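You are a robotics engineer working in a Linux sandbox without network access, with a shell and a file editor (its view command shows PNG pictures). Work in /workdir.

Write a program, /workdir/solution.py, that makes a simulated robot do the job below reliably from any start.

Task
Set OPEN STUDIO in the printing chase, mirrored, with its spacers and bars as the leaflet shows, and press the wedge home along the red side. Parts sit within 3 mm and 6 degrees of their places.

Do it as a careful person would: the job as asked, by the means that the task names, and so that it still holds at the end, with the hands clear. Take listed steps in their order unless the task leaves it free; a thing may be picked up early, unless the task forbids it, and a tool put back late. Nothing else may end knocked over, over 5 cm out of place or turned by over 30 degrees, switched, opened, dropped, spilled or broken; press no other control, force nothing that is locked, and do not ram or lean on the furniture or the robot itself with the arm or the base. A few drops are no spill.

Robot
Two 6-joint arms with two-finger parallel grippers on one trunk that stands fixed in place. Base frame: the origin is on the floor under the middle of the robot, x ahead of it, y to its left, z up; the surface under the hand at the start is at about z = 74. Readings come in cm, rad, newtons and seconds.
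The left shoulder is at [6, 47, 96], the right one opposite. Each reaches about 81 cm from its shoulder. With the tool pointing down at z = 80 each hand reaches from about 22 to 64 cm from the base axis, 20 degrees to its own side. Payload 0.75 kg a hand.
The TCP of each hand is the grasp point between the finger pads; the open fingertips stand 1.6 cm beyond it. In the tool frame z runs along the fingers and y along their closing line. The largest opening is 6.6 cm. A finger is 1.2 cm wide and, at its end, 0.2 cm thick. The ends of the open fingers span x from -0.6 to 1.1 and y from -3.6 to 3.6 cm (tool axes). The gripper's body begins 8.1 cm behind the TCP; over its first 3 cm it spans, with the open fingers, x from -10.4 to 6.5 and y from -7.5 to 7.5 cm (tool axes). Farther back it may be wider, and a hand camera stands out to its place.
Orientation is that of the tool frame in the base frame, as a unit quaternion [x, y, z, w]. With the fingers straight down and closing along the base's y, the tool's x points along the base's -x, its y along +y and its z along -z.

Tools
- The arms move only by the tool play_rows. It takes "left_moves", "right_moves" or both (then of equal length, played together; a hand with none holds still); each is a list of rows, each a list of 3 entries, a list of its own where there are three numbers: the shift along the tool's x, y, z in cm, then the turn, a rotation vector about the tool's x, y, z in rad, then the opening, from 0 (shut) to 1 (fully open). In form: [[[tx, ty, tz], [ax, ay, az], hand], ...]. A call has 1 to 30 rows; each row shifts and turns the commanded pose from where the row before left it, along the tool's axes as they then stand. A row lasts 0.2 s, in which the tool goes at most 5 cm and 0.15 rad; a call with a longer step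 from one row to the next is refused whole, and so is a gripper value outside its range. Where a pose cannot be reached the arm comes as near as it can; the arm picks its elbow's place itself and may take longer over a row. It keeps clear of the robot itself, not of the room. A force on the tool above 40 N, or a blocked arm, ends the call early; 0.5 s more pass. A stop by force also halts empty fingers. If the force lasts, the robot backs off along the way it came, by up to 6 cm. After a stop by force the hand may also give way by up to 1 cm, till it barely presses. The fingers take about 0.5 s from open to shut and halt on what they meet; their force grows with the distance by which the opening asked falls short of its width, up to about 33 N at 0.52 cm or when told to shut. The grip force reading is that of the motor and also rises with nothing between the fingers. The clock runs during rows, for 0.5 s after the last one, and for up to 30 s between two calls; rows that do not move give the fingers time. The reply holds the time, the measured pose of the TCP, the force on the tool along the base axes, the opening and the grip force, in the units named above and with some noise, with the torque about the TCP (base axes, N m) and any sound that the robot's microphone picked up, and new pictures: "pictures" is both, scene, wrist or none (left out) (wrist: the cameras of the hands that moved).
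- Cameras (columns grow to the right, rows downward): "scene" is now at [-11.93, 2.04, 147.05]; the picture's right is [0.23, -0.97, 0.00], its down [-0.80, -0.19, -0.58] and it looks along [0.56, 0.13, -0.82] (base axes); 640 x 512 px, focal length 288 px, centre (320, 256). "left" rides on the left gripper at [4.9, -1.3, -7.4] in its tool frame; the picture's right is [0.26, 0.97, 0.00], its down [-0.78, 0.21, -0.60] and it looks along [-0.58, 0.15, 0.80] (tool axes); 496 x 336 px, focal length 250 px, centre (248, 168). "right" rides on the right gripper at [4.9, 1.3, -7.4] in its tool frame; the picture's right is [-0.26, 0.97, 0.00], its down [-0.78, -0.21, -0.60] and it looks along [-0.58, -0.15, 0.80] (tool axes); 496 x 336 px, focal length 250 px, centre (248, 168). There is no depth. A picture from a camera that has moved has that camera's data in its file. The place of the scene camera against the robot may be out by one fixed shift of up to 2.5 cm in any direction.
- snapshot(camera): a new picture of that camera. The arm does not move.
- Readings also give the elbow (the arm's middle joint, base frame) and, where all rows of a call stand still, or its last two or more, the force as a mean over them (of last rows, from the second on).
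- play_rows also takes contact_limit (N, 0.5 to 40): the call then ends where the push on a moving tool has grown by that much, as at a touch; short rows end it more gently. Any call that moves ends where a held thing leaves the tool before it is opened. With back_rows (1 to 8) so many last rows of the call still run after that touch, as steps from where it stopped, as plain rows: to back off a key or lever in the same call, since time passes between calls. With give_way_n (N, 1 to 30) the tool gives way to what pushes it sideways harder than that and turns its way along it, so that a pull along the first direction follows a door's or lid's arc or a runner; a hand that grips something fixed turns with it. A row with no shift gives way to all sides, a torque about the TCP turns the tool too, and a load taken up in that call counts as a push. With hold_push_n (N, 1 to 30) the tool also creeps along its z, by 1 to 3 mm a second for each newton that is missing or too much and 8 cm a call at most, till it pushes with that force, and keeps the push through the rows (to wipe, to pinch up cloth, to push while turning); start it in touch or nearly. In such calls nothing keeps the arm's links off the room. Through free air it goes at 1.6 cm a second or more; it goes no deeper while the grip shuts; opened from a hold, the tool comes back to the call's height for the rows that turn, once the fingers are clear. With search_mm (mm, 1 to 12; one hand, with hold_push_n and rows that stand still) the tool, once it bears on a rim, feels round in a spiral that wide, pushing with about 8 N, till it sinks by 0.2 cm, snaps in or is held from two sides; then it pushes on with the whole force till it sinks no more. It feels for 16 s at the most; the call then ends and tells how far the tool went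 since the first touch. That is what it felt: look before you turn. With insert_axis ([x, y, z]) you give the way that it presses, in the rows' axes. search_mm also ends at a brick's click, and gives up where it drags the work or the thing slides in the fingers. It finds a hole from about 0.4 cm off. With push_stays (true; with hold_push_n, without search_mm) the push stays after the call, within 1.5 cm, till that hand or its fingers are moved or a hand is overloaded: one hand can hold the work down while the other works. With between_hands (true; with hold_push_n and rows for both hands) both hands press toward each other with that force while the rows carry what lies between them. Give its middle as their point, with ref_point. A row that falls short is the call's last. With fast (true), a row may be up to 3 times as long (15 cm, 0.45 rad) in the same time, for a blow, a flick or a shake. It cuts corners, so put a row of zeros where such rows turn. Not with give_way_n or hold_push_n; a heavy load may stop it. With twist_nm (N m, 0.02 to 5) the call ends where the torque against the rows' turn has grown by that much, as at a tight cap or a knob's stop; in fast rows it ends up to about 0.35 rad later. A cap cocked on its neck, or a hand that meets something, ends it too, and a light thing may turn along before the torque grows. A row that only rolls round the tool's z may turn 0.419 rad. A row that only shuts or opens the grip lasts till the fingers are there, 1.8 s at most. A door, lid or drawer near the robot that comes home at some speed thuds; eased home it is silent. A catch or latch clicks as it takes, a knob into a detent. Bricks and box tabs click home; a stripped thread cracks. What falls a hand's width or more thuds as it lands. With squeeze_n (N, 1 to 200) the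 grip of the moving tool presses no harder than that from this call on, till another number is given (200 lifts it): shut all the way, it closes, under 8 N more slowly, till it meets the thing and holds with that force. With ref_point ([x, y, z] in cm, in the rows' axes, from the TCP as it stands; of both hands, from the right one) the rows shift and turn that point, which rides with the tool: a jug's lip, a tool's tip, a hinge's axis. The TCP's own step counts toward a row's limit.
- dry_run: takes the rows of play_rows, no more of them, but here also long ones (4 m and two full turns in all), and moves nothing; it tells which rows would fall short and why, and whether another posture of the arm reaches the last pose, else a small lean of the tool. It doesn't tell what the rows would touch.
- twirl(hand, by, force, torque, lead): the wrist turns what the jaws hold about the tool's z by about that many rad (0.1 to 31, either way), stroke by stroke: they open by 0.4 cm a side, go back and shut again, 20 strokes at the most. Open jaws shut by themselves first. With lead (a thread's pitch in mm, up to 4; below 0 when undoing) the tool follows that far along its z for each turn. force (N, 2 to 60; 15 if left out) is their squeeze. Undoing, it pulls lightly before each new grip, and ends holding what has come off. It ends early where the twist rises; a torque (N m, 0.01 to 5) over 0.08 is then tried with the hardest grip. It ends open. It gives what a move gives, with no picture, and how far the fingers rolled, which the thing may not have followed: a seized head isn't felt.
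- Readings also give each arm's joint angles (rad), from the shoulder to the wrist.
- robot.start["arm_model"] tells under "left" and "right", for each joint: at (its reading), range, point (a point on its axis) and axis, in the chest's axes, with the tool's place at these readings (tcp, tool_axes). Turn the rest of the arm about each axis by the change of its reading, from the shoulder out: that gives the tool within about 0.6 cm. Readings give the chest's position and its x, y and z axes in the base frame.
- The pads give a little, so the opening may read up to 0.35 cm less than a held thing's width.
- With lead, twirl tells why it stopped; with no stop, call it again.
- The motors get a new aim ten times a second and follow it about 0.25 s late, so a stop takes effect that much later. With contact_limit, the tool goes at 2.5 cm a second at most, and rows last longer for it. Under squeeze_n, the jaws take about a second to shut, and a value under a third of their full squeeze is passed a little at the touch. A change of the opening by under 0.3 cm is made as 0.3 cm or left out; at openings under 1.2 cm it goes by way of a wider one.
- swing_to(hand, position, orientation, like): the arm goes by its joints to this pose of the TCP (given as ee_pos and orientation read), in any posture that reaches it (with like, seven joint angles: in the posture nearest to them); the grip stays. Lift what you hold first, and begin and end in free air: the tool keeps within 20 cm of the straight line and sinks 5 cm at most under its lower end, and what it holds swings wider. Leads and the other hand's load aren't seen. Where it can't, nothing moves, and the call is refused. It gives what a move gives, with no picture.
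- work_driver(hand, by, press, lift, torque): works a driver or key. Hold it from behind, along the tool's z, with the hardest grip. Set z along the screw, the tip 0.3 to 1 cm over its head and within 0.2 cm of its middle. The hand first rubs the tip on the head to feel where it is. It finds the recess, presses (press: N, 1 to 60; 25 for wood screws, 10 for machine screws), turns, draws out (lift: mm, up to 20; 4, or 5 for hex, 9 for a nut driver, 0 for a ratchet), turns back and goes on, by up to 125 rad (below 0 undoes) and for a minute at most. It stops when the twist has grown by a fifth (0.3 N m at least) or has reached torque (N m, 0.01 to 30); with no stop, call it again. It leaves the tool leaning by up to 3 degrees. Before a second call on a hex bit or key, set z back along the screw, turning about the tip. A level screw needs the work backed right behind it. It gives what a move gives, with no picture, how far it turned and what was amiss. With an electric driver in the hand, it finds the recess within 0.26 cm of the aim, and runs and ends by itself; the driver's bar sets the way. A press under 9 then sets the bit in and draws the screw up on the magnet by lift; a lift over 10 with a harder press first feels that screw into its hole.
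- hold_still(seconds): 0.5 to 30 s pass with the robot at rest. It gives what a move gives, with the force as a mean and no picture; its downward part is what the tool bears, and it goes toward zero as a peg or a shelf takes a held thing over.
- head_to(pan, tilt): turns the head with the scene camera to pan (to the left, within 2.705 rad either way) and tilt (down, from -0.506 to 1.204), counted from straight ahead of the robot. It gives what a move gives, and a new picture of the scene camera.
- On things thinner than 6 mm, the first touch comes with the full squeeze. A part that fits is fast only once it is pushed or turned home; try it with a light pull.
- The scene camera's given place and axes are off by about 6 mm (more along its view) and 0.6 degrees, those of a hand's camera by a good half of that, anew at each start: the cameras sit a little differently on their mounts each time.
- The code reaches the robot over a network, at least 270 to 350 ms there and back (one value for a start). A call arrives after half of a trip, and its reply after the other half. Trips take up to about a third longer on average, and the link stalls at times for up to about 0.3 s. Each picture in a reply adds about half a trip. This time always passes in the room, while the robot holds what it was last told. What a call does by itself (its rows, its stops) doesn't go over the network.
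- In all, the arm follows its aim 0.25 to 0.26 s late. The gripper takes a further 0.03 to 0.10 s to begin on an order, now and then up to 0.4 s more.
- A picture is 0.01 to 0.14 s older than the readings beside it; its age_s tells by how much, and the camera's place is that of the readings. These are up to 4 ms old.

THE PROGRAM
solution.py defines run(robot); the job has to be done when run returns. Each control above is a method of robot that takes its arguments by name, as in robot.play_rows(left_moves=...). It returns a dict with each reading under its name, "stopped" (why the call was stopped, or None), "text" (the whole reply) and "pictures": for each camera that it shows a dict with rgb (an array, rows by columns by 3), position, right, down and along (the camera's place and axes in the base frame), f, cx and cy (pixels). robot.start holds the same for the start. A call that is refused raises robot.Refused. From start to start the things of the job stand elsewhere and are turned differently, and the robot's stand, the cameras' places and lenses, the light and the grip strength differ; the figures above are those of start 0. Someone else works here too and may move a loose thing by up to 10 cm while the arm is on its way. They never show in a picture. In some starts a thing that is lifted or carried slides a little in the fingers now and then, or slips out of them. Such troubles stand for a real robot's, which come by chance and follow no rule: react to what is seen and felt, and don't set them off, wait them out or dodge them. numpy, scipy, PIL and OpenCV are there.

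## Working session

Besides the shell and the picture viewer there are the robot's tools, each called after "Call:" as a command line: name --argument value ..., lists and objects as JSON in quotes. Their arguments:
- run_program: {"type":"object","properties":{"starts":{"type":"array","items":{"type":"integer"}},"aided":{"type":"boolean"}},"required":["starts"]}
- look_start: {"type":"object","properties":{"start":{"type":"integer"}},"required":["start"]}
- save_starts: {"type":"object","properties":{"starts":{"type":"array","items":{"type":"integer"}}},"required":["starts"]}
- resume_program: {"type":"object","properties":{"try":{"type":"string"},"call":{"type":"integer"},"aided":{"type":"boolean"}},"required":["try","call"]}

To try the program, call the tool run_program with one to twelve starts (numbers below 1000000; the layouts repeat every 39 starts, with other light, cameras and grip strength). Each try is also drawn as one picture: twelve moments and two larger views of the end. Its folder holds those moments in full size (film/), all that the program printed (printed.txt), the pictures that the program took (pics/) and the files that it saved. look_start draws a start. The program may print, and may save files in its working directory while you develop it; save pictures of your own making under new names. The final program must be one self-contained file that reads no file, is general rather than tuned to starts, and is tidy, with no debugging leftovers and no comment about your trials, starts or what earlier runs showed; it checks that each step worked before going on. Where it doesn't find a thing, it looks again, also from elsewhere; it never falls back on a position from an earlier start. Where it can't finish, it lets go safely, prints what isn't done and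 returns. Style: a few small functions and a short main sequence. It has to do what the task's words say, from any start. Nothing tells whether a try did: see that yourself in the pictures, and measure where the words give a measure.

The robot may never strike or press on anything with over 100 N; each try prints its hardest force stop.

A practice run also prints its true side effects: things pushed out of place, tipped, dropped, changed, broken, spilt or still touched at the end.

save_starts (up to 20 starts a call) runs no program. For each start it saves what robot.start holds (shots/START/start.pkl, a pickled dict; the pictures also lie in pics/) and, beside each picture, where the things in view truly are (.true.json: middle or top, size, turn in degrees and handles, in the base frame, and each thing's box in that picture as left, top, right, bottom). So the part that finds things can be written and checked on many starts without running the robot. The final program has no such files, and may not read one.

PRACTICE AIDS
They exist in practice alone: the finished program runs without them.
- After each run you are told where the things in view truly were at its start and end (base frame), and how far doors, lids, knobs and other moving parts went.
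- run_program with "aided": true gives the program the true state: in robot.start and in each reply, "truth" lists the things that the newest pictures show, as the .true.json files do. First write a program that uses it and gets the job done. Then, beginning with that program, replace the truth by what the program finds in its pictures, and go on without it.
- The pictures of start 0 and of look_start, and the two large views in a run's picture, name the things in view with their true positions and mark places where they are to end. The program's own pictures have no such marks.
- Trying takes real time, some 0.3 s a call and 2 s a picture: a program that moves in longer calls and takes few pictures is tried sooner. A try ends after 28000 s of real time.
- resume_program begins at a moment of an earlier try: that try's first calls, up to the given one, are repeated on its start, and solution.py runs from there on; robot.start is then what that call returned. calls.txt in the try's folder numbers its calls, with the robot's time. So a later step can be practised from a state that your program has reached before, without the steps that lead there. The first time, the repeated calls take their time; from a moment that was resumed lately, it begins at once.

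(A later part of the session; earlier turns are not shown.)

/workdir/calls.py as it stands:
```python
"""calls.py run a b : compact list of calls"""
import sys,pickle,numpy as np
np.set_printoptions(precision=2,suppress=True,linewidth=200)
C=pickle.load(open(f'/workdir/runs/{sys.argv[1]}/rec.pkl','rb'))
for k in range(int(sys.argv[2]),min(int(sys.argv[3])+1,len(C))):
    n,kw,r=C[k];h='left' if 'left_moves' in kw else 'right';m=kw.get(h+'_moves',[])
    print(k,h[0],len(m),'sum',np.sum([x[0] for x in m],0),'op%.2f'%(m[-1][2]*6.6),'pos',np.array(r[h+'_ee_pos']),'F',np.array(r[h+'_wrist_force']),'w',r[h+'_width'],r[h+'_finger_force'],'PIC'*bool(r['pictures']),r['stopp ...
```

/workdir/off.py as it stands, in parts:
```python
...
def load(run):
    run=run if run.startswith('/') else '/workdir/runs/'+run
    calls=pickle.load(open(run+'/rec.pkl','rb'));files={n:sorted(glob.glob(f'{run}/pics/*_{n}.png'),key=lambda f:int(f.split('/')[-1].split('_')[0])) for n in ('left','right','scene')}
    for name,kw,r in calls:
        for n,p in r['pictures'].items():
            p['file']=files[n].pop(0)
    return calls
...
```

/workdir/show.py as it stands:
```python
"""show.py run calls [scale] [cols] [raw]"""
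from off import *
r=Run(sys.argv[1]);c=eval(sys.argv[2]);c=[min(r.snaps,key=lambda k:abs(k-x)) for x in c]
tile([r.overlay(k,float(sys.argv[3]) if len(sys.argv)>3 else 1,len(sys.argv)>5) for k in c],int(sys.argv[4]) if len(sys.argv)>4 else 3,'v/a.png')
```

View /workdir/runs/034_start14/film.png

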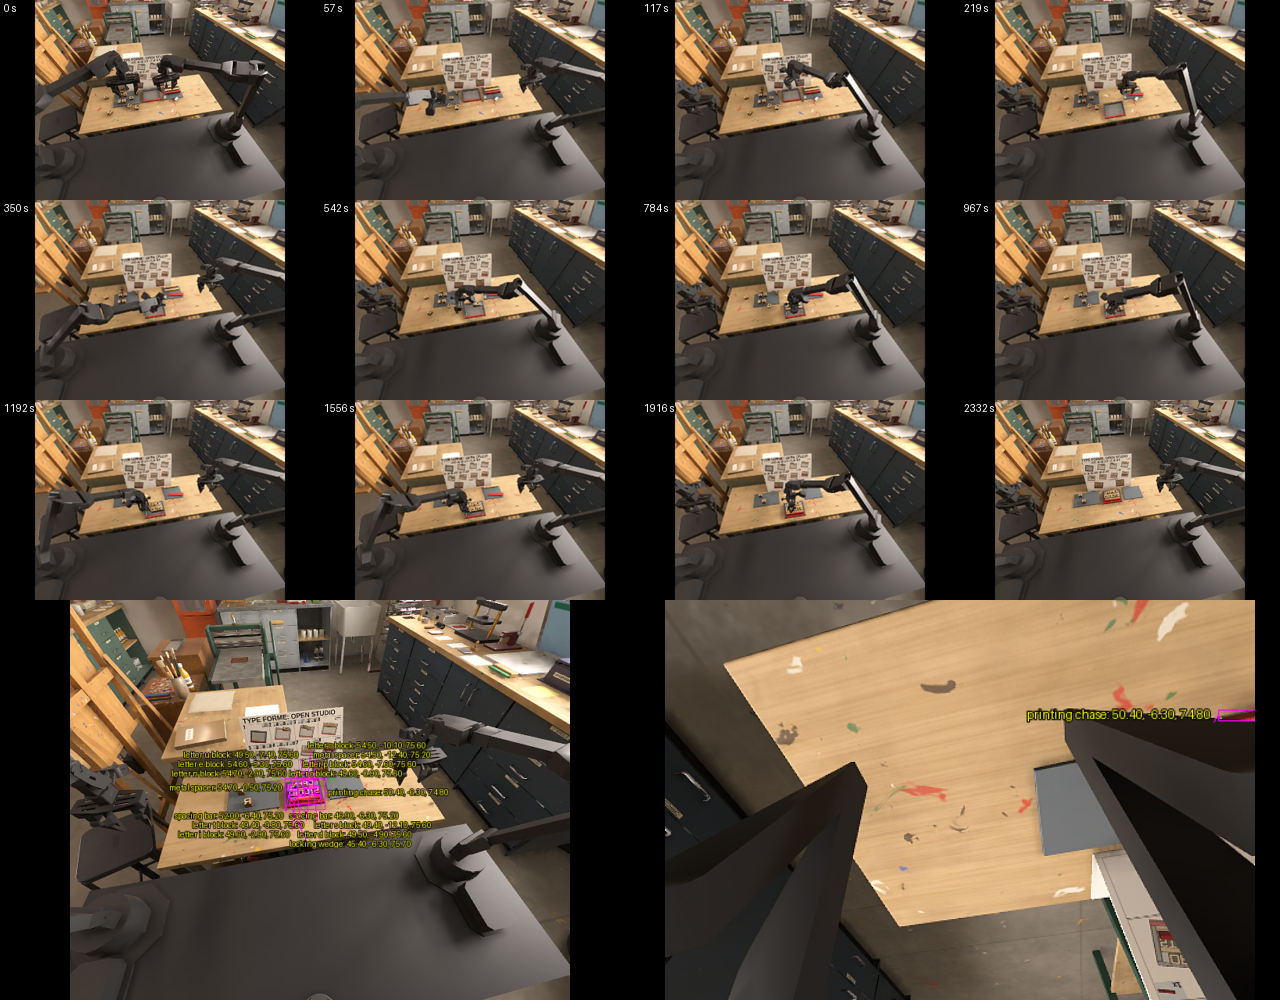

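```bash
cd /workdir && python3 - <<'E'
import pickle
C=pickle.load(open('runs/034_start14/rec.pkl','rb'))
last=None
for k,(n,kw,r) in enumerate(C[:232]):
    for t in r.get('truth') or []:
        if 'wedge' in t['name'] and r['pictures']:
            s=(t['centre'],t['yaw'],t['tilt'])
            if s!=last: print(k,s)
            last=s
E
grep wedge runs/034_start14/log.txt | awk '$1>=140 && $1<=229' | cut -c1-150; sed -n '/^def belief/,$p' src/p3_vision.py
```

```text
0 ([47.9, -27.8, 75.5], -99.0, 90)
201 ([32.8, 9.9, 78.8], -174.0, 149)
203 ([32.9, 10.0, 78.8], -174.0, 149)
215 ([31.6, -6.3, 79.5], -90.0, 175)
227 ([31.2, -6.6, 76.4], -91.0, 175)
 141 track wedge#20 [s0.30 n53 (50.11,-27.44,76.09 y88.9 t0.2)] 0.09 0.75
 146 track wedge#20 [s0.05 n52 (50.16,-27.42,76.24 y89.0 t0.1)] 0.03 0.00
 168 track wedge#20 [s0.08 n65 (50.16,-27.45,76.18 y88.9 t0.1)] 0.02 0.50
 185 track wedge#20 [s0.24 n62 (50.15,-27.60,76.09 y88.9 t0.1)] 0.07 0.50
 185 !trouble the wedge is not where it was
 187 track wedge#20 [s0.05 n79 (50.13,-27.44,76.15 y88.9 t0.0)] -0.02 1.00
 187 unfit wedge [s0.68 n80 (46.52,-30.68,79.33 y80.0 t17.4)] 0.84
 187 unfit wedge [s0.29 n76 (46.57,-29.24,75.53 y66.5 t11.1)] 0.34
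 187 found wedge [s0.64 n130 (61.36,-14.88,76.08 y88.3 t155.3)] 0.31
 187 unfit wedge [s0.60 n73 (60.69,-22.65,76.76 y88.9 t2.3)] 0.23
 187 found wedge [s0.22 n54 (44.42,-24.91,74.86 y16.5 t8.6)] 0.22
 187 unfit wedge [s0.18 n50 (48.83,-36.95,75.58 y116.9 t172.2)] 0.22
 187 found wedge [s0.78 n75 (47.63,-29.48,75.63 y-100.3 t97.0)] 0.89
 187 absorb wedge#20 [s0.78 n75 (47.63,-29.48,75.63 y-100.3 t97.0)] 0.89 0.00
 187 unfit wedge [s0.52 n47 (46.53,-34.52,76.12 y-100.5 t88.0)] 0.71
 187 unfit wedge [s0.28 n94 (46.88,-28.96,75.36 y65.7 t68.4)] 0.35
 187 unfit wedge [s0.23 n72 (43.17,-24.42,75.77 y6.1 t114.9)] 0.24
 189 absorb wedge#20 [s0.79 n116 (47.68,-29.54,75.61 y-100.4 t97.4)] 0.89 0.49
 189 track wedge#20 [s0.79 n116 (47.68,-29.54,75.61 y-100.4 t97.4)] 0.89 1.00
 197 take wedge#20 2.70 2.61 (-4.19,-0.12,1.59 y0.2 t89.6)
 201 load wedge#20 [s0.75 n115 (33.18,8.59,78.72 y-174.9 t35.0)] [ 0.01 -0.01 -0.08  0.   -0.01 -0.  ]
 203 absorb wedge#20 [s0.94 n74 (33.87,8.42,78.28 y-174.9 t33.3)] 0.97 2.26
 203 track wedge#20 [s0.94 n74 (33.87,8.42,78.28 y-174.9 t33.3)] 0.97 0.50
 208 take wedge#20 1.40 1.28 (0.33,-0.12,2.02 y0.2 t165.3)
 215 load wedge#20 [s0.88 n52 (31.70,-7.07,79.04 y-91.5 t5.0)] [-0.1   0.   -0.12 -0.01 -0.01 -0.01]
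 227 absorb wedge#20 [s0.89 n68 (31.41,-7.73,75.77 y-92.3 t0.2)] 0.84 4.98
 227 track wedge#20 [s0.89 n68 (31.41,-7.73,75.77 y-92.3 t0.2)] 0.84 0.50
 229 track wedge#20 [s0.38 n51 (31.37,-7.75,75.79 y-92.2 t0.3)] 0.48 0.50
 229 !examine wedge#20 0.76 0.72 [ 0.04 -0.13  0.65 -0.08  0.04  0.01]
 229 !set wedge#20 left 0.80 [ 0.34 -0.11  0.05 -0.   -0.   -0.01] False true(0.3,-0.1,0.7 y-1 t175) ch[36.3, -6.3]-90
def belief(picture, shape, match, others):
    """How well a match is borne out by the edges, the glyph and the colour together, from 0 to 1."""
    outline = outline_points(picture, shape, match.pose, list(others))
    if match.count < 12 or len(outline[0]) < 4:
        return 0.0
    likeness = None if shape.glyph is None else glyph_likeness(picture, shape, match.pose, others)
    if likeness is not None:
        return min(match.score + 0.15, 2 * likeness - 0.85)
    contrast = min(outline_rating(picture, shape, match.pose[None], *outline, 1)[0] / 0.75, 1)
    colour = colour_likeness(picture, shape, match.pose, others)
    return min((match.score + contrast) * (colour + 1) / 4, 0.6 + match.count / 80)


# ---------------------------------------------------------------- spotting things anywhere in a picture

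def top_views(picture, layer, centre, reach, cell, angles):
    """A level square round the centre as seen from above, turned by each angle, with its frame."""
    size = int(2 * reach / cell)
    camera = np.array([[picture.focal, 0, picture.centre[0]], [0, picture.focal, picture.centre[1]], Z])
    for angle in angles:
        frame = shift(centre) @ turn(Z, angle) @ shift(-reach, -reach, 0)
        warp = camera @ (inv(picture.pose) @ frame)[:3, [0, 1, 3]] * (cell, cell, 1)
        yield frame, cv2.warpPerspective(layer, warp, (size, size), flags=cv2.INTER_LINEAR | cv2.WARP_INVERSE_MAP)


def peaks(rating, least, count=12):
    rows, columns = np.nonzero((rating > least) & (rating == cv2.dilate(rating, np.ones((5, 5)))))
    best = np.argsort(-rating[rows, columns])[:count]
    return zip(rating[rows, columns][best], np.c_[columns, rows][best])


def best_apart(spots, apart, count):
    """The best of the spots (rating, kind, pose), no two of them close together."""
    kept = []
    for spot in sorted(spots, key=lambda spot: -spot[0]):
        if len(kept) < count and all(norm(spot[2][:2, 3] - other[2][:2, 3]) > apart for other in kept):
            kept.append(spot)
    return kept


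def spot_letters(picture, centre, reach):
    """Likely upright letters, by the correlation of their faces with top views."""
    spots, layer = [], np.dstack([picture.image[..., 0], picture.colours["dark"] * picture.clear, picture.clear])
    level = (*centre[:2], TABLE + MAT_HEIGHT / 2 + 2 * FACE)
    for frame, view in top_views(picture, layer, level, reach, PIXEL, rad(np.arange(0, 180, 10))):
        dark, clear = (cv2.blur(view[..., k], (15, 21), anchor=(0, 0)) for k in (1, 2))
        shades, gate = view[..., 0].copy(), (dark > 0.08) & (dark < 0.8) & (clear > 0.85)
        for kind in LETTER_WIDTH:
            glyph = SHAPES[kind].glyph
            for flip in range(2 // len(SHAPES[kind].alike)):
                rating = cv2.matchTemplate(shades, np.rot90(glyph, 2 * flip).copy(), cv2.TM_CCOEFF_NORMED)
                for value, cell in peaks(rating * gate[:len(rating), :rating.shape[1]], 0.5):
                    middle = (cell + (np.array(glyph.shape[::-1]) - 1) / 2) * PIXEL
                    spots.append((value, kind, frame @ shift(*middle, -FACE) @ turn(Z, np.pi * flip)))
    return best_apart(spots, 1.8, 18)


def spot_boxes(picture, kind, rest, centre, reach):
    """Likely places of a box-like thing that rests in a given way, by the steps in its colour round its top."""
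    shape, spots = SHAPES[kind], []
    half = np.abs(rest[:3, :3]) @ shape.half
    cell, colour = max(0.17, half[:2].max() / 24), shape.colour_at(rest)
    a, b = np.round(half[:2] / cell).astype(int)
    level = (*centre[:2], TABLE + 2 * half[2] + (MAT_HEIGHT / 2 if shape.radius < 8 else 0))
    layer = np.dstack([picture.colours[colour], picture.clear])
    layer = cv2.GaussianBlur(layer, (0, 0), max(0.3, 0.6 * cell * picture.focal / norm(picture.eye - level)))
    slack = np.ones((2 * int((0.35 if colour in LIT else 0.75) / cell) + 1,) * 2)
    for frame, view in top_views(picture, layer, level, reach, cell, rad(np.arange(0, 180, 5 if a + b > 24 else 10))):
        clear, rating = view[..., 1] > 0.9, 0
        for axis, window, offset in ((0, (2 * a - 1, 1), b), (1, (1, 2 * b - 1), a)):
            for sign in (1, -1):
                steps = np.where(clear, np.tanh(sign * np.gradient(view[..., 0], axis=axis) / 0.18), 0.2)
                rating += np.roll(cv2.dilate(cv2.blur(steps, window), slack), sign * offset, axis) / 4
        filling = cv2.blur(np.where(clear, view[..., 0], 0.25), (2 * a - 1, 2 * b - 1))
        rating = cv2.GaussianBlur(np.float32(rating * np.minimum(filling / 0.5, 1)), (0, 0), len(slack) / 3)
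        spots += [(value, kind, frame @ shift(*(spot * cell), -half[2]) @ rest) for value, spot in peaks(rating, 0.25)]
    return best_apart(spots, 1.0, 3 if shape.radius > 8 else 6)


def spotting_spread(picture, shape, pose):
    """Covariance of a pose that comes from a top view: sure across the line of sight only."""
    sight, spread = pose[:3, 3] - picture.eye, np.zeros((6, 6))
    loose = 0.3 if shape.colour == "grey" else 1
    spread[:3, :3] = np.diag([1, 1, loose ** 4]) * (0.1 + 0.045 * shape.radius) ** 2
    spread[:3, :3] += np.outer(sight, sight) * (0.025 * loose) ** 2
    angles = np.minimum(0.5 / np.maximum(np.roll(shape.half, 1), np.roll(shape.half, 2)), 0.2)
    squeeze = np.diag([loose, loose, 0.6]) @ pose[:3, :3] * angles
    spread[3:, 3:] = squeeze @ squeeze.T
    return spread


def readings(kind, pose):
    """The kinds and poses that a thing could be mistaken for."""
    shape = SHAPES[kind]
    if shape.glyph is not None and pose[2, 2] > 0.7:
        return [(other, pose @ flip) for other in LETTER_WIDTH
                for flip in (UPRIGHT, HALF_TURN)[:2 // len(SHAPES[other].alike)]]
    if kind == "wedge" and abs(pose[2, 2]) > 0.7:
        return [(kind, pose), (kind, pose @ turn(X, np.pi))]
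    if kind in ("chase", "wedge") or shape.glyph is not None:
        return [(kind, pose), (kind, pose @ turn(np.eye(3)[np.abs(pose[2, :3]).argmax()], np.pi))]
    return [(kind, pose)]


def recognise(picture, kind, pose, others, search=True):
    """Fit the likeliest readings of a spot; gives the belief, kind and match of the best one."""
    shape, results = SHAPES[kind], []
    spread = spotting_spread(picture, shape, pose)
    if search:
        pose = fit(picture, shape, pose, spread, others).pose
    choices = readings(kind, pose)
    if len(choices) > 2:
        choices.sort(key=lambda choice: -(glyph_likeness(picture, SHAPES[choice[0]], choice[1], others) or 0))
    for kind, pose in choices[:3]:
        match = fit(picture, SHAPES[kind], pose, spread, others, search=kind == "chase")
        results.append((belief(picture, SHAPES[kind], match, others), kind, match))
    return max(results, key=lambda result: result[0])
```

```bash
cd /workdir && python3 - <<'E'
import pickle
C=pickle.load(open('runs/030_start14/rec.pkl','rb'))
last=None
for k,(n,kw,r) in enumerate(C[:560]):
    for t in r.get('truth') or []:
        if 'wedge' in t['name'] and r['pictures']:
            s=(t['centre'],t['yaw'],t['tilt'])
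            if s!=last: print(k,s)
            last=s
E
grep '!' runs/030_start14/log.txt | head -32 | cut -c1-150; cat off.py | head -60; python3 show.py 034_start14 "[187,189,201,203,215,229]" 1.0 3 raw
```

```text
0 ([50.3, -25.7, 76.1], -90.0, 0)
83 ([47.8, -27.8, 75.5], -99.0, 90)
100 ([47.9, -27.8, 75.5], -99.0, 90)
  44 !chase (52.33,-7.78,74.80 y-91.3 t0.2) (37.00,-7.78,74.80 y-91.2 t0.2)
  69 !chase (36.19,-7.55,74.80 y-90.7 t0.2) (37.00,-7.78,74.80 y-91.2 t0.2)
  78 !gauge spacer#17 1.74 1.80
  89 !gauge spacer#16 1.74 1.80
 116 !examine spacer#17 0.96 0.89 [-0.09  0.02  0.2  -0.02  0.15 -0.  ]
 116 !set spacer#17 right 1.42 [-0.61 -0.21  0.03  0.   -0.    0.05] True true(-0.6,-0.2,0.0 y2 t0) ch[36.1, -6.1]-89
 143 !examine O#5 0.82 0.83 [ 0.    0.07  0.11 -0.01  0.01  0.01]
 143 !set O#5 left 3.97 [-0.25 -0.14  0.07 -0.   -0.    0.  ] True true(-0.1,-0.1,0.1 y0 t0) ch[36.1, -6.2]-90
 157 !trouble the right hand has met something
 166 !trouble the right hand has met something
 201 !examine P#11 0.85 0.83 [ 0.01 -0.1   0.16 -0.08 -0.01 -0.  ]
 201 !set P#11 right 3.07 [-0.4  -0.11  0.08  0.    0.   -0.02] True true(-0.3,-0.1,0.1 y-1 t0) ch[36.1, -6.2]-90
 201 !stage E#12 (66.19,18.54,75.14 y-94.8 t4.2) left 3.24 (37.42,6.22,75.25 y-94.9 t0.0)
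 257 !examine E#12 0.83 0.83 [-0.01  0.02  0.1  -0.    0.01  0.  ]
 257 !set E#12 right 1.30 [-0.52 -0.24  0.08 -0.   -0.    0.03] True true(-0.5,-0.4,0.1 y2 t0) ch[36.2, -6.2]-90
 282 !examine N#14 0.75 0.79 [ 0.07  0.    0.25 -0.02 -0.07  0.  ]
 282 !set N#14 left 1.24 [-0.18 -0.14  0.07  0.   -0.   -0.  ] True true(-0.0,-0.2,0.1 y0 t0) ch[36.2, -6.2]-90
 309 !examine spacer#16 0.95 0.94 [ 0.    0.02  0.03  0.01 -0.03 -0.01]
 309 !set spacer#16 right 2.30 [-0.25 -0.07  0.03  0.    0.    0.  ] True true(-0.1,-0.2,0.0 y0 t0) ch[36.2, -6.2]-90
 339 !examine bar#18 0.96 0.98 [-0.04 -0.    0.08  0.   -0.01  0.  ]
 339 !set bar#18 right 0.60 [ 0.08 -1.13  0.05  0.   -0.    0.01] True true(0.1,-1.2,0.0 y0 t0) ch[36.2, -6.2]-90
 350 !pushed bar#18 [-0.04 -0.17 -0.02  0.    0.   -0.  ] True true(0.0,-0.2,0.0 y0 t0) ch[36.2, -6.2]-90
 377 !examine S#8 0.83 0.78 [ 0.   -0.14  0.14 -0.1   0.02  0.  ]
 377 !set S#8 left 4.58 [-0.32 -0.24  0.06  0.    0.    0.04] True true(-0.4,-0.3,0.1 y3 t0) ch[36.2, -6.2]-90
 377 !stage T#4 (56.37,5.14,75.95 y-91.2 t0.1) left 2.89 (30.42,6.22,75.25 y88.8 t0.0)
 428 !examine T#4 0.83 0.73 [ 0.01 -0.18  0.24 -0.16 -0.03 -0.02]
 428 !set T#4 right 1.85 [-0.49 -0.21  0.06  0.    0.    0.04] True true(-0.5,-0.3,0.1 y3 t0) ch[36.2, -6.2]-90
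 459 !examine U#6 0.78 0.78 [-0.02 -0.04  0.12  0.01  0.01  0.01]
 459 !set U#6 left 2.94 [-0.18 -0.28  0.06 -0.    0.    0.01] True true(-0.2,-0.3,0.1 y1 t0) ch[36.2, -6.2]-90
 486 !trouble the left hand has met something
 521 !examine D#13 0.83 0.78 [ 0.02  0.09  0.16  0.07 -0.01  0.01]
 521 !set D#13 left 2.40 [-0.22 -0.25  0.06 -0.   -0.    0.01] True true(-0.2,-0.3,0.1 y1 t0) ch[36.2, -6.2]-90
"""offline helpers: exec the source parts, load recorded runs"""
import sys,glob,pickle,json,time,cv2,numpy as np
sys.path.insert(0,'/workdir');import build
exec(compile(build.source()+open('/workdir/src/dev.py').read(),'sol','exec'))
def load(run):
    run=run if run.startswith('/') else '/workdir/runs/'+run
    calls=pickle.load(open(run+'/rec.pkl','rb'));files={n:sorted(glob.glob(f'{run}/pics/*_{n}.png'),key=lambda f:int(f.split('/')[-1].split('_')[0])) for n in ('left','right','scene')}
    for name,kw,r in calls:
        for n,p in r['pictures'].items():
            p['file']=files[n].pop(0)
    return calls
class Lazy(dict):
    def __missing__(s,k):
        if k=='rgb': return cv2.imread(s['file'])[...,::-1].copy()
        raise KeyError(k)
def reply(c):
    r=dict(c[2]);r['pictures']={n:Lazy(p) for n,p in r['pictures'].items()};return r
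class Fake:
    def __init__(s,calls): s.start=reply(calls[0])
def draw(picture,placed,scale=2,colour=(0,255,0),base=None):
    im=base if base is not None else cv2.resize(np.uint8(np.clip(picture.image,0,255))[...,::-1],None,fx=scale,fy=scale,interpolation=cv2.INTER_CUBIC).copy()
    for k,(sh,pose) in enumerate(placed):
        pts,_,_=edge_points(picture,sh,pose,placed[:k]+placed[k+1:],3)
        for p in picture.project(apply(pose,pts)): cv2.circle(im,tuple(int(v) for v in (p+.5)*scale),1,colour,-1)
    return im
def tile(ims,cols,path):
    ims=list(ims)+[ims[0]*0]*(-len(ims)%cols);cv2.imwrite(path,np.vstack([np.hstack(ims[i:i+cols]) for i in range(0,len(ims),cols)]))
def pictures(run):
    calls=load(run);robot=Fake(calls);world=World(robot);hands={h.name:h for h in world.hands};out=[]
    for n,h in hands.items(): h.study(robot.start['pictures'][n])
    for k,c in enumerate(calls):
        if not c[2]['pictures'] or k==0: continue
        r=reply(c);n=list(r['pictures'])[0];h=hands[n];h.read(r);p=h.study(r['pictures'][n])
        ray=p.pose[:3,:3]@(0,-.22,.975);p.aimed=p.eye+ray*(75-p.eye[2])/ray[2];out.append(p)
    return out
def zoom(p,shape,pose,others=(),size=380,raw=False):
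    pts,sp,to=edge_points(p,shape,pose,list(others));px,nm=edge_pixels(p,pose,pts,sp);off,st=edge_offsets(p,px,nm,to,2)
    c=p.project(apply(pose,shape.corners));lo,hi=c.min(0),c.max(0);mid=(lo+hi)/2;s=size/((hi-lo).max()+14)
    A=np.array([[s,0,size/2-s*mid[0]],[0,s,size/2-s*mid[1]]]);im=cv2.warpAffine(np.uint8(np.clip(p.image,0,255))[...,::-1].copy(),A,(size,size),flags=cv2.INTER_CUBIC)
    if not raw:
        for q,o,t in zip(px,off,st): cv2.circle(im,tuple(int(round(v)) for v in A@np.r_[q,1]),1,(255,0,255) if t<.25 else (0,255,0) if abs(o)<.9 else (255,255,0),-1)
    return im
class Run:
    def __init__(s,run):
        s.name=run;s.calls=load(run);s.snaps={n['call']:n for n in pickle.load(open(f'/workdir/runs/{run}/snaps.pkl','rb'))}
    def picture(s,call,before=False):
        n=s.snaps[call];hp=n['hand_before' if before else 'hand_pose'];p=Picture(reply(s.calls[call])['pictures'][n['hand']],hp@n['mount']);p.mask_fingers(hp,n['width']);p.sort_colours(n['wood']);return p
    def things(s,call,before=False):
        n=s.snaps[call];g=n['grasp_before' if before else 'grasp']
        return [(k,sl,(n['hand_before' if before else 'hand_pose']@g if h and g is not None else P),h,pl) for k,sl,P,h,pl in n['before' if before else 'things']]
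    def overlay(s,call,scale=1,raw=False):
        p=s.picture(call);im=draw(p,[] if raw else [(SHAPES[k],P) for k,_,P,_,_ in s.things(call)],scale);cv2.putText(im,str(call),(4,14),0,.5,(0,255,255),1);return im
def world_at(run,call):
    C=pickle.load(open(f'/workdir/runs/{run}/rec.pkl','rb'));K=pickle.load(open(f'/workdir/runs/{run}/checks.pkl','rb'))
    class R: start=C[call][2]
    return restore(R,K[call])
```

View /workdir/v/a.png

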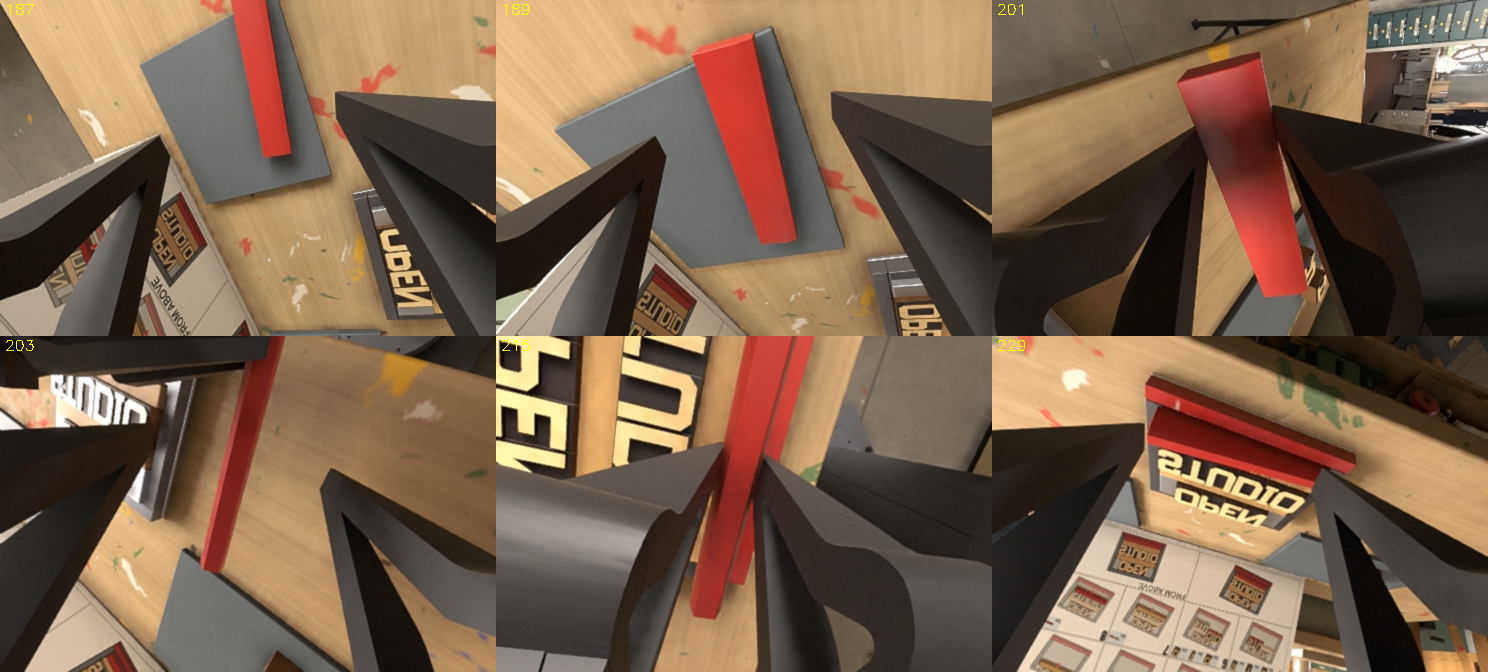

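```bash
cd /workdir && export OMP_NUM_THREADS=1 && sed -n '1,/^def belief/p' src/p3_vision.py
```

```text
# ---------------------------------------------------------------- fitting shapes to a picture

@dataclass
class Match:
    pose: np.ndarray
    score: float            # share of the visible edges that the picture bears out
    count: int              # edge points in view
    weight: np.ndarray      # information matrix of a twist of the pose
    pull: np.ndarray        # gradient that goes with it


class Picture:
    """A hand camera's picture, with the camera's pose and the pixels that the fingers leave clear."""

    def __init__(self, data, pose):
        self.pose, self.focal = pose, data["f"]
        self.centre = np.array([data["cx"], data["cy"]]) - 0.5
        self.image = cv2.GaussianBlur(np.float32(data["rgb"]), (0, 0), 0.6)
        self.log = np.log(self.image + 20)
        self.clear = np.zeros(self.image.shape[:2], np.float32)
        self.clear[3:-3, 3:-3] = 1
        self.colours, self.slopes = {"light": self.log[..., 0].copy()}, {}

    @property
    def eye(self):
        return self.pose[:3, 3]

    def project(self, points):
        local = (points - self.eye) @ self.pose[:3, :3]
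        return local[..., :2] / np.maximum(local[..., 2:], 0.2) * self.focal + self.centre

    def sample(self, layer, pixels):
        flat = np.float32(np.clip(pixels, -9, 9999))[(None,) * (3 - pixels.ndim)]
        values = cv2.remap(layer, flat, None, cv2.INTER_LINEAR) if flat.size else np.zeros(0)
        return values.reshape(pixels.shape[:-1] + layer.shape[2:])

    def mask_fingers(self, hand_pose, width):
        knuckle = [(x, y, z) for x, z in ((-2, -4), (2.0, -3.8), (2.4, -4.4), (2.7, -7)) for y in (0.6, 2.9)]
        for part in (finger_section(0) + finger_section(8), knuckle):
            for points in both_fingers(part, width):
                hull = cv2.convexHull(np.int32(np.round(self.project(apply(hand_pose, points)))))
                cv2.fillConvexPoly(self.clear, hull, 0)
        self.clear = cv2.erode(self.clear, np.ones((7, 7)))

    def sort_colours(self, table):
        """Rate each pixel for the colours of the things, against the log colour of the table."""
        red, green, blue = np.moveaxis(self.log - table, -1, 0)

        def ramp(value, low, high):
            return np.float32(np.clip((value - low) / (high - low), 0, 1))
        reddish, grey = ramp(red - green, 0.15, 0.4), ramp(blue - red, 0.1, 0.4) * ramp(red - green, 0.15, 0)
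        self.colours |= {"red": reddish, "grey": grey, "frame": grey + 2 * reddish,
                         "steel": 1.3 * ramp(blue, -0.45, 0.65) * ramp(blue - red, 0.05, 0.3),
                         "paper": ramp(blue - red, 0, 0.3),
                         "wood": ramp(red, -0.7, 0.3) * ramp(blue - red, 0.3, 0.1) * ramp(red - green, 0.35, 0.2),
                         "brown": ramp(red - green, 0.07, 0.15) * ramp(red - green, 0.45, 0.3) * ramp(red, -0.9, -0.5),
                         "dark": ramp(red, -0.25, -0.55) * ramp(red - green, 0.45, 0.3)}

    def slope(self, colour, blur):
        """Gradient of a colour's layer, scaled so that a step of one gives one."""
        if (colour, blur) not in self.slopes:
            soft = cv2.GaussianBlur(self.colours[colour], (0, 0), blur)
            self.slopes[colour, blur] = np.dstack(np.gradient(soft)[::-1]) * 2.5 * np.hypot(blur, 1)
        return self.slopes[colour, blur]

    def sees(self, points, solids):
        """Which points lie in the clear part of the picture with none of the solids in front."""
        seen = self.sample(self.clear, self.project(points)) > 0.99
        seen[seen] = ~solids.hide(self.eye, points[seen])
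        return seen


class Solids:
    """The boxes of some shapes at their poses, for tests of sight and of clearance."""

    def __init__(self, placed):
        boxes = [(inv(pose), box) for shape, pose in placed for box in shape.boxes]
        self.frames = np.array([frame for frame, _ in boxes]).reshape(-1, 4, 4)
        self.low, self.high = np.array([box for _, box in boxes]).reshape(-1, 2, 1, 3).swapaxes(0, 1)

    def hide(self, eye, points):
        origin = apply(self.frames, eye[None])
        rays = apply(self.frames, points) - origin + 1e-9
        a, b = (self.low + 0.03 - origin) / rays, (self.high - 0.03 - origin) / rays
        enter, leave = np.minimum(a, b).max(2), np.maximum(a, b).min(2)
        return ((enter < leave) & (enter < 1) & (leave > 0)).any(0)

    def distance(self, points):
        """Distance of each point from the nearest box; below zero inside one."""
        local = apply(self.frames, points)
        beyond = np.maximum(self.low - local, local - self.high)
        return (norm(np.maximum(beyond, 0), axis=2) + np.minimum(beyond.max(2), 0)).min(0, initial=99)


def edge_points(picture, shape, pose, others, spacing=4):
    """Visible points on a shape's edges, in its own frame, with their edges' directions and tones."""
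    sight = apply(inv(pose), picture.eye) - shape.start
    left, right = (sight * shape.left).sum(1), (sight * shape.right).sum(1)
    tone = shape.tone * (right < 0)
    if shape.colour_at(pose) in LIT:
        tone = 1.0 * (shape.left @ pose[2, :3] > 0.7) - (shape.right @ pose[2, :3] > 0.7)
    used = (left > np.maximum(right, 0)) & ((shape.tone >= 0) | (right < 0) | (tone != 0))
    start, span, tone = shape.start[used], (shape.end - shape.start)[used], tone[used]
    length = norm(picture.project(apply(pose, start + span)) - picture.project(apply(pose, start)), axis=1)
    counts = np.where(length > 3, np.clip((length - 2) // spacing, 1, 24), 0).astype(int)
    edge = np.repeat(np.arange(len(counts)), counts)
    along = (np.arange(len(edge)) - (np.cumsum(counts) - counts)[edge] + 1) / (counts[edge] + 1)
    points = start[edge] + along[:, None] * span[edge]
    seen = picture.sees(apply(pose, points), Solids(others + [(shape, pose)]))
    return points[seen], span[edge][seen], tone[edge][seen]


def edge_pixels(picture, pose, points, spans):
    """Pixels of edge points, and unit normals there that point to the left of the edges."""
    pixels = picture.project(apply(pose, points))
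    along = picture.project(apply(pose, points + 0.01 * spans)) - pixels
    return pixels, along[:, ::-1] * (1, -1) / (norm(along, axis=1, keepdims=True) + 1e-9)


def edge_offsets(picture, pixels, normals, tones, reach):
    """Distance along each normal to the likeliest sharp edge in the picture, and that edge's strength."""
    steps = np.arange(-reach - 3.5, reach + 3.6, 0.5)
    line = pixels[:, None] + steps[:, None] * normals[:, None]
    aside = (normals[:, ::-1] * (1.2, -1.2))[:, None]
    profile = sum(picture.sample(picture.image, line + k * aside) for k in (-1, 0, 1)) / 3
    change = profile[:, 2:] - profile[:, :-2]
    slope = norm(change, axis=2) * (change.sum(2) * tones[:, None] >= 0)
    before, peak, after = slope[:, 4:-6], slope[:, 5:-5], slope[:, 6:-4]
    sharpness = peak - np.minimum(slope[:, :-10], slope[:, 10:])
    strength = np.minimum(sharpness / (norm(profile[:, 6:-6], axis=2) + 40) / 0.06, 1)
    strength *= (peak > before) & (peak >= after) & (strength > 0.25)
    offset = (steps[6:-6] + 0.25 * (before - after) / np.minimum(before - 2 * peak + after, -1e-6)) * (strength > 0)
    best = np.arange(len(pixels)), (strength * np.exp(-1.4 * (offset / reach) ** 2)).argmax(1)
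    return offset[best], strength[best]


def edge_jacobian(picture, pose, points, normals):
    """Shift of each edge point along its normal, in pixels, for a twist of the pose."""
    arms = points @ pose[:3, :3].T
    local = (arms + pose[:3, 3] - picture.eye) @ picture.pose[:3, :3]
    slope = np.c_[normals, -(normals * local[:, :2]).sum(1) / local[:, 2]] * picture.focal / local[:, 2:]
    slope = slope @ picture.pose[:3, :3].T
    return np.c_[slope, np.cross(arms, slope)]


def point_shares(spans):
    """Weights for edge points by which the short edges of a long thing have a say, too."""
    shares = 1 / np.sqrt((spans[:, None] == spans).all(2).sum(1))
    return shares / shares.sum()


def outline_rating(picture, shape, poses, points, spans, tones, blur):
    """How well the steps in a shape's colour follow its outline, for each of several poses."""
    normals = np.float32(edge_pixels(picture, poses[0], points, spans)[1] * tones[:, None])
    pixels = np.clip(picture.project(apply(poses, points)) + 0.5, 0, np.array(picture.clear.shape[::-1]) - 1)
    column, row = np.moveaxis(pixels.astype(int), -1, 0)
    steps = (picture.slope(shape.colour_at(poses[0]), blur)[row, column] * normals).sum(2)
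    return np.where(picture.clear[row, column], np.tanh(steps / 0.45), 0.15) @ point_shares(spans)


def outline_points(picture, shape, pose, others):
    points, spans, tones = edge_points(picture, shape, pose, others, 5)
    chosen = np.nonzero(tones)[0]
    chosen = chosen[::1 + len(chosen) // 100]
    return points[chosen], spans[chosen], tones[chosen]


def coarse_search(picture, shape, guess, spread, others):
    """The pose, drawn with the given covariance, whose outline lies best on the picture's colours."""
    root, draws = np.linalg.cholesky(spread), np.zeros((1, 6))
    for scale, count in ((1.2, 900), (0.5, 40), (0.25, 30), (0.12, 30), (0.06, 20)):
        best = nudged(guess, root @ draws[0])
        points, spans, tones = outline_points(picture, shape, best, others)
        if len(points) < 6:
            break
        slopes = edge_jacobian(picture, best, points, edge_pixels(picture, best, points, spans)[1]) @ root
        blur = np.clip(2 ** np.round(np.log2(0.4 * scale * norm(slopes, axis=1).mean())), 1, 8)
        draws = np.r_[draws, np.repeat(draws, count, 0) + RANDOM.normal(0, scale, (count * len(draws), 6))]
        rating = outline_rating(picture, shape, nudged(guess, draws @ root.T), points, spans, tones, blur)
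        draws = draws[np.argsort(0.004 * (draws ** 2).sum(1) - rating)[:10]]
    return nudged(guess, root @ draws[0])


def fit(picture, shape, guess, spread, others=(), search=True, start=None):
    """Fit a shape's edges to the picture, from a guess of its pose with the given covariance.

    A seventh unknown takes up how far blur makes the bright side of each edge swell.
    """
    others, prior = list(others), np.diag([0, 0, 0, 0, 0, 0, 0.3 ** -2])
    prior[:6, :6] = inv(spread)
    pose = coarse_search(picture, shape, guess, spread, others) if search else guess if start is None else start
    for reach in (3, 3, 2, 2):
        points, spans, tones = edge_points(picture, shape, pose, others)
        if len(points) < 8:
            return Match(guess, 0.0, len(points), np.zeros((6, 6)), np.zeros(6))
        pixels, normals = edge_pixels(picture, pose, points, spans)
        offsets, strengths = edge_offsets(picture, pixels, normals, tones * (shape.colour_at(pose) == "light"), reach)
        slopes = np.c_[edge_jacobian(picture, pose, points, normals), tones]
        away, rest = np.r_[twist_between(guess, pose), 0], offsets
        for _ in range(4):
            trust = strengths / (1 + (rest / (0.3 * reach)) ** 2) * 4 / (1 + len(points) / 60)
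            weight = slopes.T @ (slopes * trust[:, None])
            step = np.linalg.solve(weight + prior, slopes.T @ (trust * offsets) - prior @ away)
            rest = offsets - slopes @ step
        pose = nudged(pose, step[:6])
    score = point_shares(spans) @ (np.minimum(2 * strengths, 1) * np.exp(-(rest / 1.1) ** 4))
    weight = weight[:6, :6] - np.outer(weight[6, :6], weight[6, :6]) / (weight[6, 6] + prior[6, 6])
    return Match(pose, score, len(points), weight, slopes[:, :6].T @ (trust * rest))


def glyph_likeness(picture, shape, pose, others=()):
    """Correlation of a letter's face with the picture; None if too little of the face shows."""
    rows, columns = shape.glyph.shape
    cells = grid(np.arange(rows) - (rows - 1) / 2, np.arange(columns) - (columns - 1) / 2)[:, ::-1] * PIXEL
    points, sight = apply(pose, np.c_[cells, np.full(len(cells), FACE)]), picture.eye - pose[:3, 3]
    seen = picture.sees(points, Solids(others))
    if seen.mean() < 0.55 or sight @ pose[:3, 2] < 0.4 * norm(sight):
        return None
    shades = picture.sample(picture.image, picture.project(points[seen]))[:, 0]
    return np.corrcoef(shades + RANDOM.normal(0, 2, len(shades)), shape.glyph.ravel()[seen])[0, 1]


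def colour_likeness(picture, shape, pose, others=()):
    """How much of its colour a thing's visible surface has; fairly much if too little of it shows."""
    steps = (-0.7, -0.35, 0, 0.35, 0.7)
    faces = np.vstack([np.roll(grid(steps, steps, (-1, 1)), k, 1) for k in range(3)])
    colour = {"light": "dark", "frame": "red"}.get(shape.colour_at(pose), shape.colour_at(pose))
    if colour in LIT:
        faces = faces[np.trunc(faces) @ pose[2, :3] > 0.5]
    if shape.colour == "frame":
        faces = grid(steps, (-0.92,), (1,))
    points = apply(pose, faces[(faces[:, 2] < 1) | (shape.glyph is None)] * shape.half)
    points = points[picture.sees(points, Solids(list(others) + [(shape, pose)]))]
    if len(points) < 3 or colour == "paper":
        return 0.7
    return min(picture.sample(picture.colours[colour], picture.project(points)).mean() / 0.45, 1)


def belief(picture, shape, match, others):
```

```bash
cd /workdir && export OMP_NUM_THREADS=1 && python3 calls.py 030_start14 44 84 | cut -c1-130 | awk '{$4="";print}' | sed 's/  */ /g' | cut -c1-110; grep -l handover runs/*/log.txt; python3 show.py 030_start14 "[46,49,69,71,80,83]" 0.8 3 raw
```

```text
44 r 1 [0 0 0] op6.60 pos [47.72 -7.66 87.66] F [-3.9 -5.3 0.9] w 6.61 0.1 PIC
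45 r 30 [-0.03 3.01 4.03] op6.60 pos [46.73 -7.8 83.05] F [-5.9 -5.6 1.2] w 6.61 0.0
46 r 19 [1.65 0.03 1.55] op6.60 pos [45.62 -6.57 81.61] F [-7.3 -6.4 1.3] w 6.61 0.1
47 r 1 [0 0 0] op6.60 pos [45.64 -6.55 81.63] F [-7. -6.3 1.2] w 6.61 0.0 PIC
48 r 2 [0. 0. 0.] op3.40 pos [45.69 -6.54 81.48] F [-4.2 -3.1 1. ] w 3.39 0.1
49 r 6 [-0.96 -0.32 3.94] op3.40 pos [45.79 -6.71 77.93] F [1.6 1.9 0.9] w 3.39 0.1
50 r 2 [ 0.74 0.5 -1.3 ] op3.40 pos [45.95 -6.26 78.6 ] F [-5.7 -5. 1.2] w 3.39 0.1
51 r 2 [-0.46 -0.26 0.36] op3.40 pos [45.82 -6.43 78.39] F [2.8 1.8 0.8] w 3.39 0.1
52 r 2 [-0.05 -0.01 0.09] op3.40 pos [45.74 -6.5 78.34] F [ 3.8 2.9 -0.2] w 3.39 0.1
53 r 2 [-0.05 0. 0.05] op3.40 pos [45.65 -6.67 77.95] F [ 4.7 3.4 -0.5] w 3.39 0.1
54 r 2 [ 0.2 0.09 -0.17] op3.40 pos [45.63 -6.68 77.94] F [ 3.2 2.9 -0.8] w 3.39 0.0
55 r 3 [-0.31 -0.01 2.09] op3.40 pos [45.67 -6.63 76.53] F [-5.8 -6.1 2.1] w 3.39 0.1
56 r 2 [-0. 0. 0.] op0.00 pos [45.73 -6.49 76.53] F [-5.7 -6.3 1.5] w 1.28 33.5 {'squeeze_n': 200}
57 r 4 [-0.2 -1.76 -0.43] op0.00 pos [45.15 -6.9 76.51] F [14.3 8.5 -3.4] w 1.28 33.2
58 r 4 [ 0.02 -3.04 0.59] op0.00 pos [43.59 -7.41 76.46] F [13.5 4.9 0.1] w 1.3 33.1
59 r 4 [-0. -3.28 0.69] op0.00 pos [41.67 -7.55 76.42] F [16.3 2.6 2.5] w 1.3 32.8
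60 r 4 [-0.09 -3.25 0.67] op0.00 pos [39.43 -7.46 76.38] F [17.3 0.7 2. ] w 1.3 33.4
61 r 4 [-0.2 -2.97 0.55] op0.00 pos [36.63 -7.18 76.34] F [15.4 -0.8 3.9] w 1.3 33.1
62 r 4 [-0.32 -2.26 0.25] op0.00 pos [34.43 -6.9 76.34] F [16.3 -0.2 5.4] w 1.3 33.0
63 r 4 [-0.34 -1.96 0.13] op0.00 pos [32.14 -6.8 76.31] F [17.1 1.6 4.2] w 1.3 32.8
64 r 4 [-0.34 -1.74 0.04] op0.00 pos [30.11 -6.74 76.31] F [15.3 -0.1 6. ] w 1.3 32.6
65 r 4 [-0.24 4.72 -1.55] op0.00 pos [29.63 -6.71 76.34] F [-7. -7.3 2.5] w 1.28 32.7
66 r 2 [0. 0. 0.] op3.40 pos [29.94 -6.61 76.45] F [-2.7 -4.2 1.5] w 3.39 0.1
67 r 6 [ 1.67 -0.22 -5.88] op3.40 pos [29.89 -6.51 81.41] F [ 0.4 2. -3.6] w 3.39 0.0
68 r 11 [ 0.16 3.9 -6.27] op6.60 pos [32.75 -8.16 88.41] F [ 2.6 6.1 -2.1] w 6.58 0.2
69 r 1 [0 0 0] op6.60 pos [32.75 -8.21 88.38] F [ 1.9 5.7 -2.1] w 6.58 0.0 PIC
70 r 30 [ -5.34 -11.52 7.01] op6.60 pos [ 39.31 -23.62 80.48] F [1. 1. 3.2] w 6.58 0.0
71 r 7 [ 3.7 -0.39 1.79] op6.60 pos [ 40.4 -27.57 79.33] F [0.2 1.1 2.2] w 6.58 0.0
72 r 1 [0 0 0] op6.60 pos [ 40.39 -27.67 79.31] F [-0.2 0.8 1.6] w 6.58 0.0 PIC
73 r 6 [-0.39 -0.17 2. ] op3.50 pos [ 41.17 -27.55 77.43] F [0.4 0.3 1.9] w 3.48 0.2
74 r 2 [-0.06 -1.19 -0.95] op3.50 pos [ 41.42 -27.34 77.65] F [ 1.6 0.7 -3. ] w 3.48 0.0
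75 r 4 [-0.32 0.39 2.19] op3.50 pos [ 41.86 -27.38 76.19] F [-3. -2.1 3.6] w 3.48 0.0
76 r 2 [-0.19 0.03 -0.39] op3.50 pos [ 41.87 -27.41 76.2 ] F [ 0.4 -0.5 -1. ] w 3.48 0.1
77 r 2 [ 0.14 -0.04 0.07] op3.50 pos [ 41.91 -27.27 76.2 ] F [ 1.2 0.7 -2.1] w 3.48 0.1
78 r 2 [ 0. -0. 0.] op0.00 pos [ 41.81 -27.33 76.21] F [-1.5 -1.5 0.5] w 1.74 8.5 {'squeeze_n': 10}
79 r 2 [ 0. -0. 0.] op2.94 pos [ 41.82 -27.34 76.22] F [ 0. -0.8 -0.3] w 2.96 0.0
80 r 7 [ 1.24 -1.75 -3.64] op2.94 pos [ 41.81 -27.26 79.85] F [-0.3 -0.1 -3.5] w 2.96 0.0
81 r 30 [-5.57 2.51 0.29] op6.60 pos [ 46.23 -19.18 80.69] F [-6.8 -3.8 1.1] w 6.61 0.1
82 r 4 [ 0.34 1.76 -0.44] op6.60 pos [ 46.46 -17.41 81.17] F [-6.4 -4.1 0.5] w 6.61 0.1
83 r 1 [0 0 0] op6.60 pos [ 46.51 -17.39 81.21] F [-6.4 -3.2 1.4] w 6.61 0.0 PIC
84 r 5 [ 0.47 -0.34 2.49] op3.50 pos [ 46.44 -17.67 79. ] F [0.2 0.2 2.6] w 4.29 0.0
runs/020_start32/log.txt
runs/021_start16/log.txt
runs/021_start9/log.txt
runs/024_start0/log.txt
runs/024_start1/log.txt
runs/024_start23/log.txt
runs/024_start35/log.txt
runs/030_start16/log.txt
runs/030_start4/log.txt
runs/030_start9/log.txt
runs/034_start14/log.txt
```

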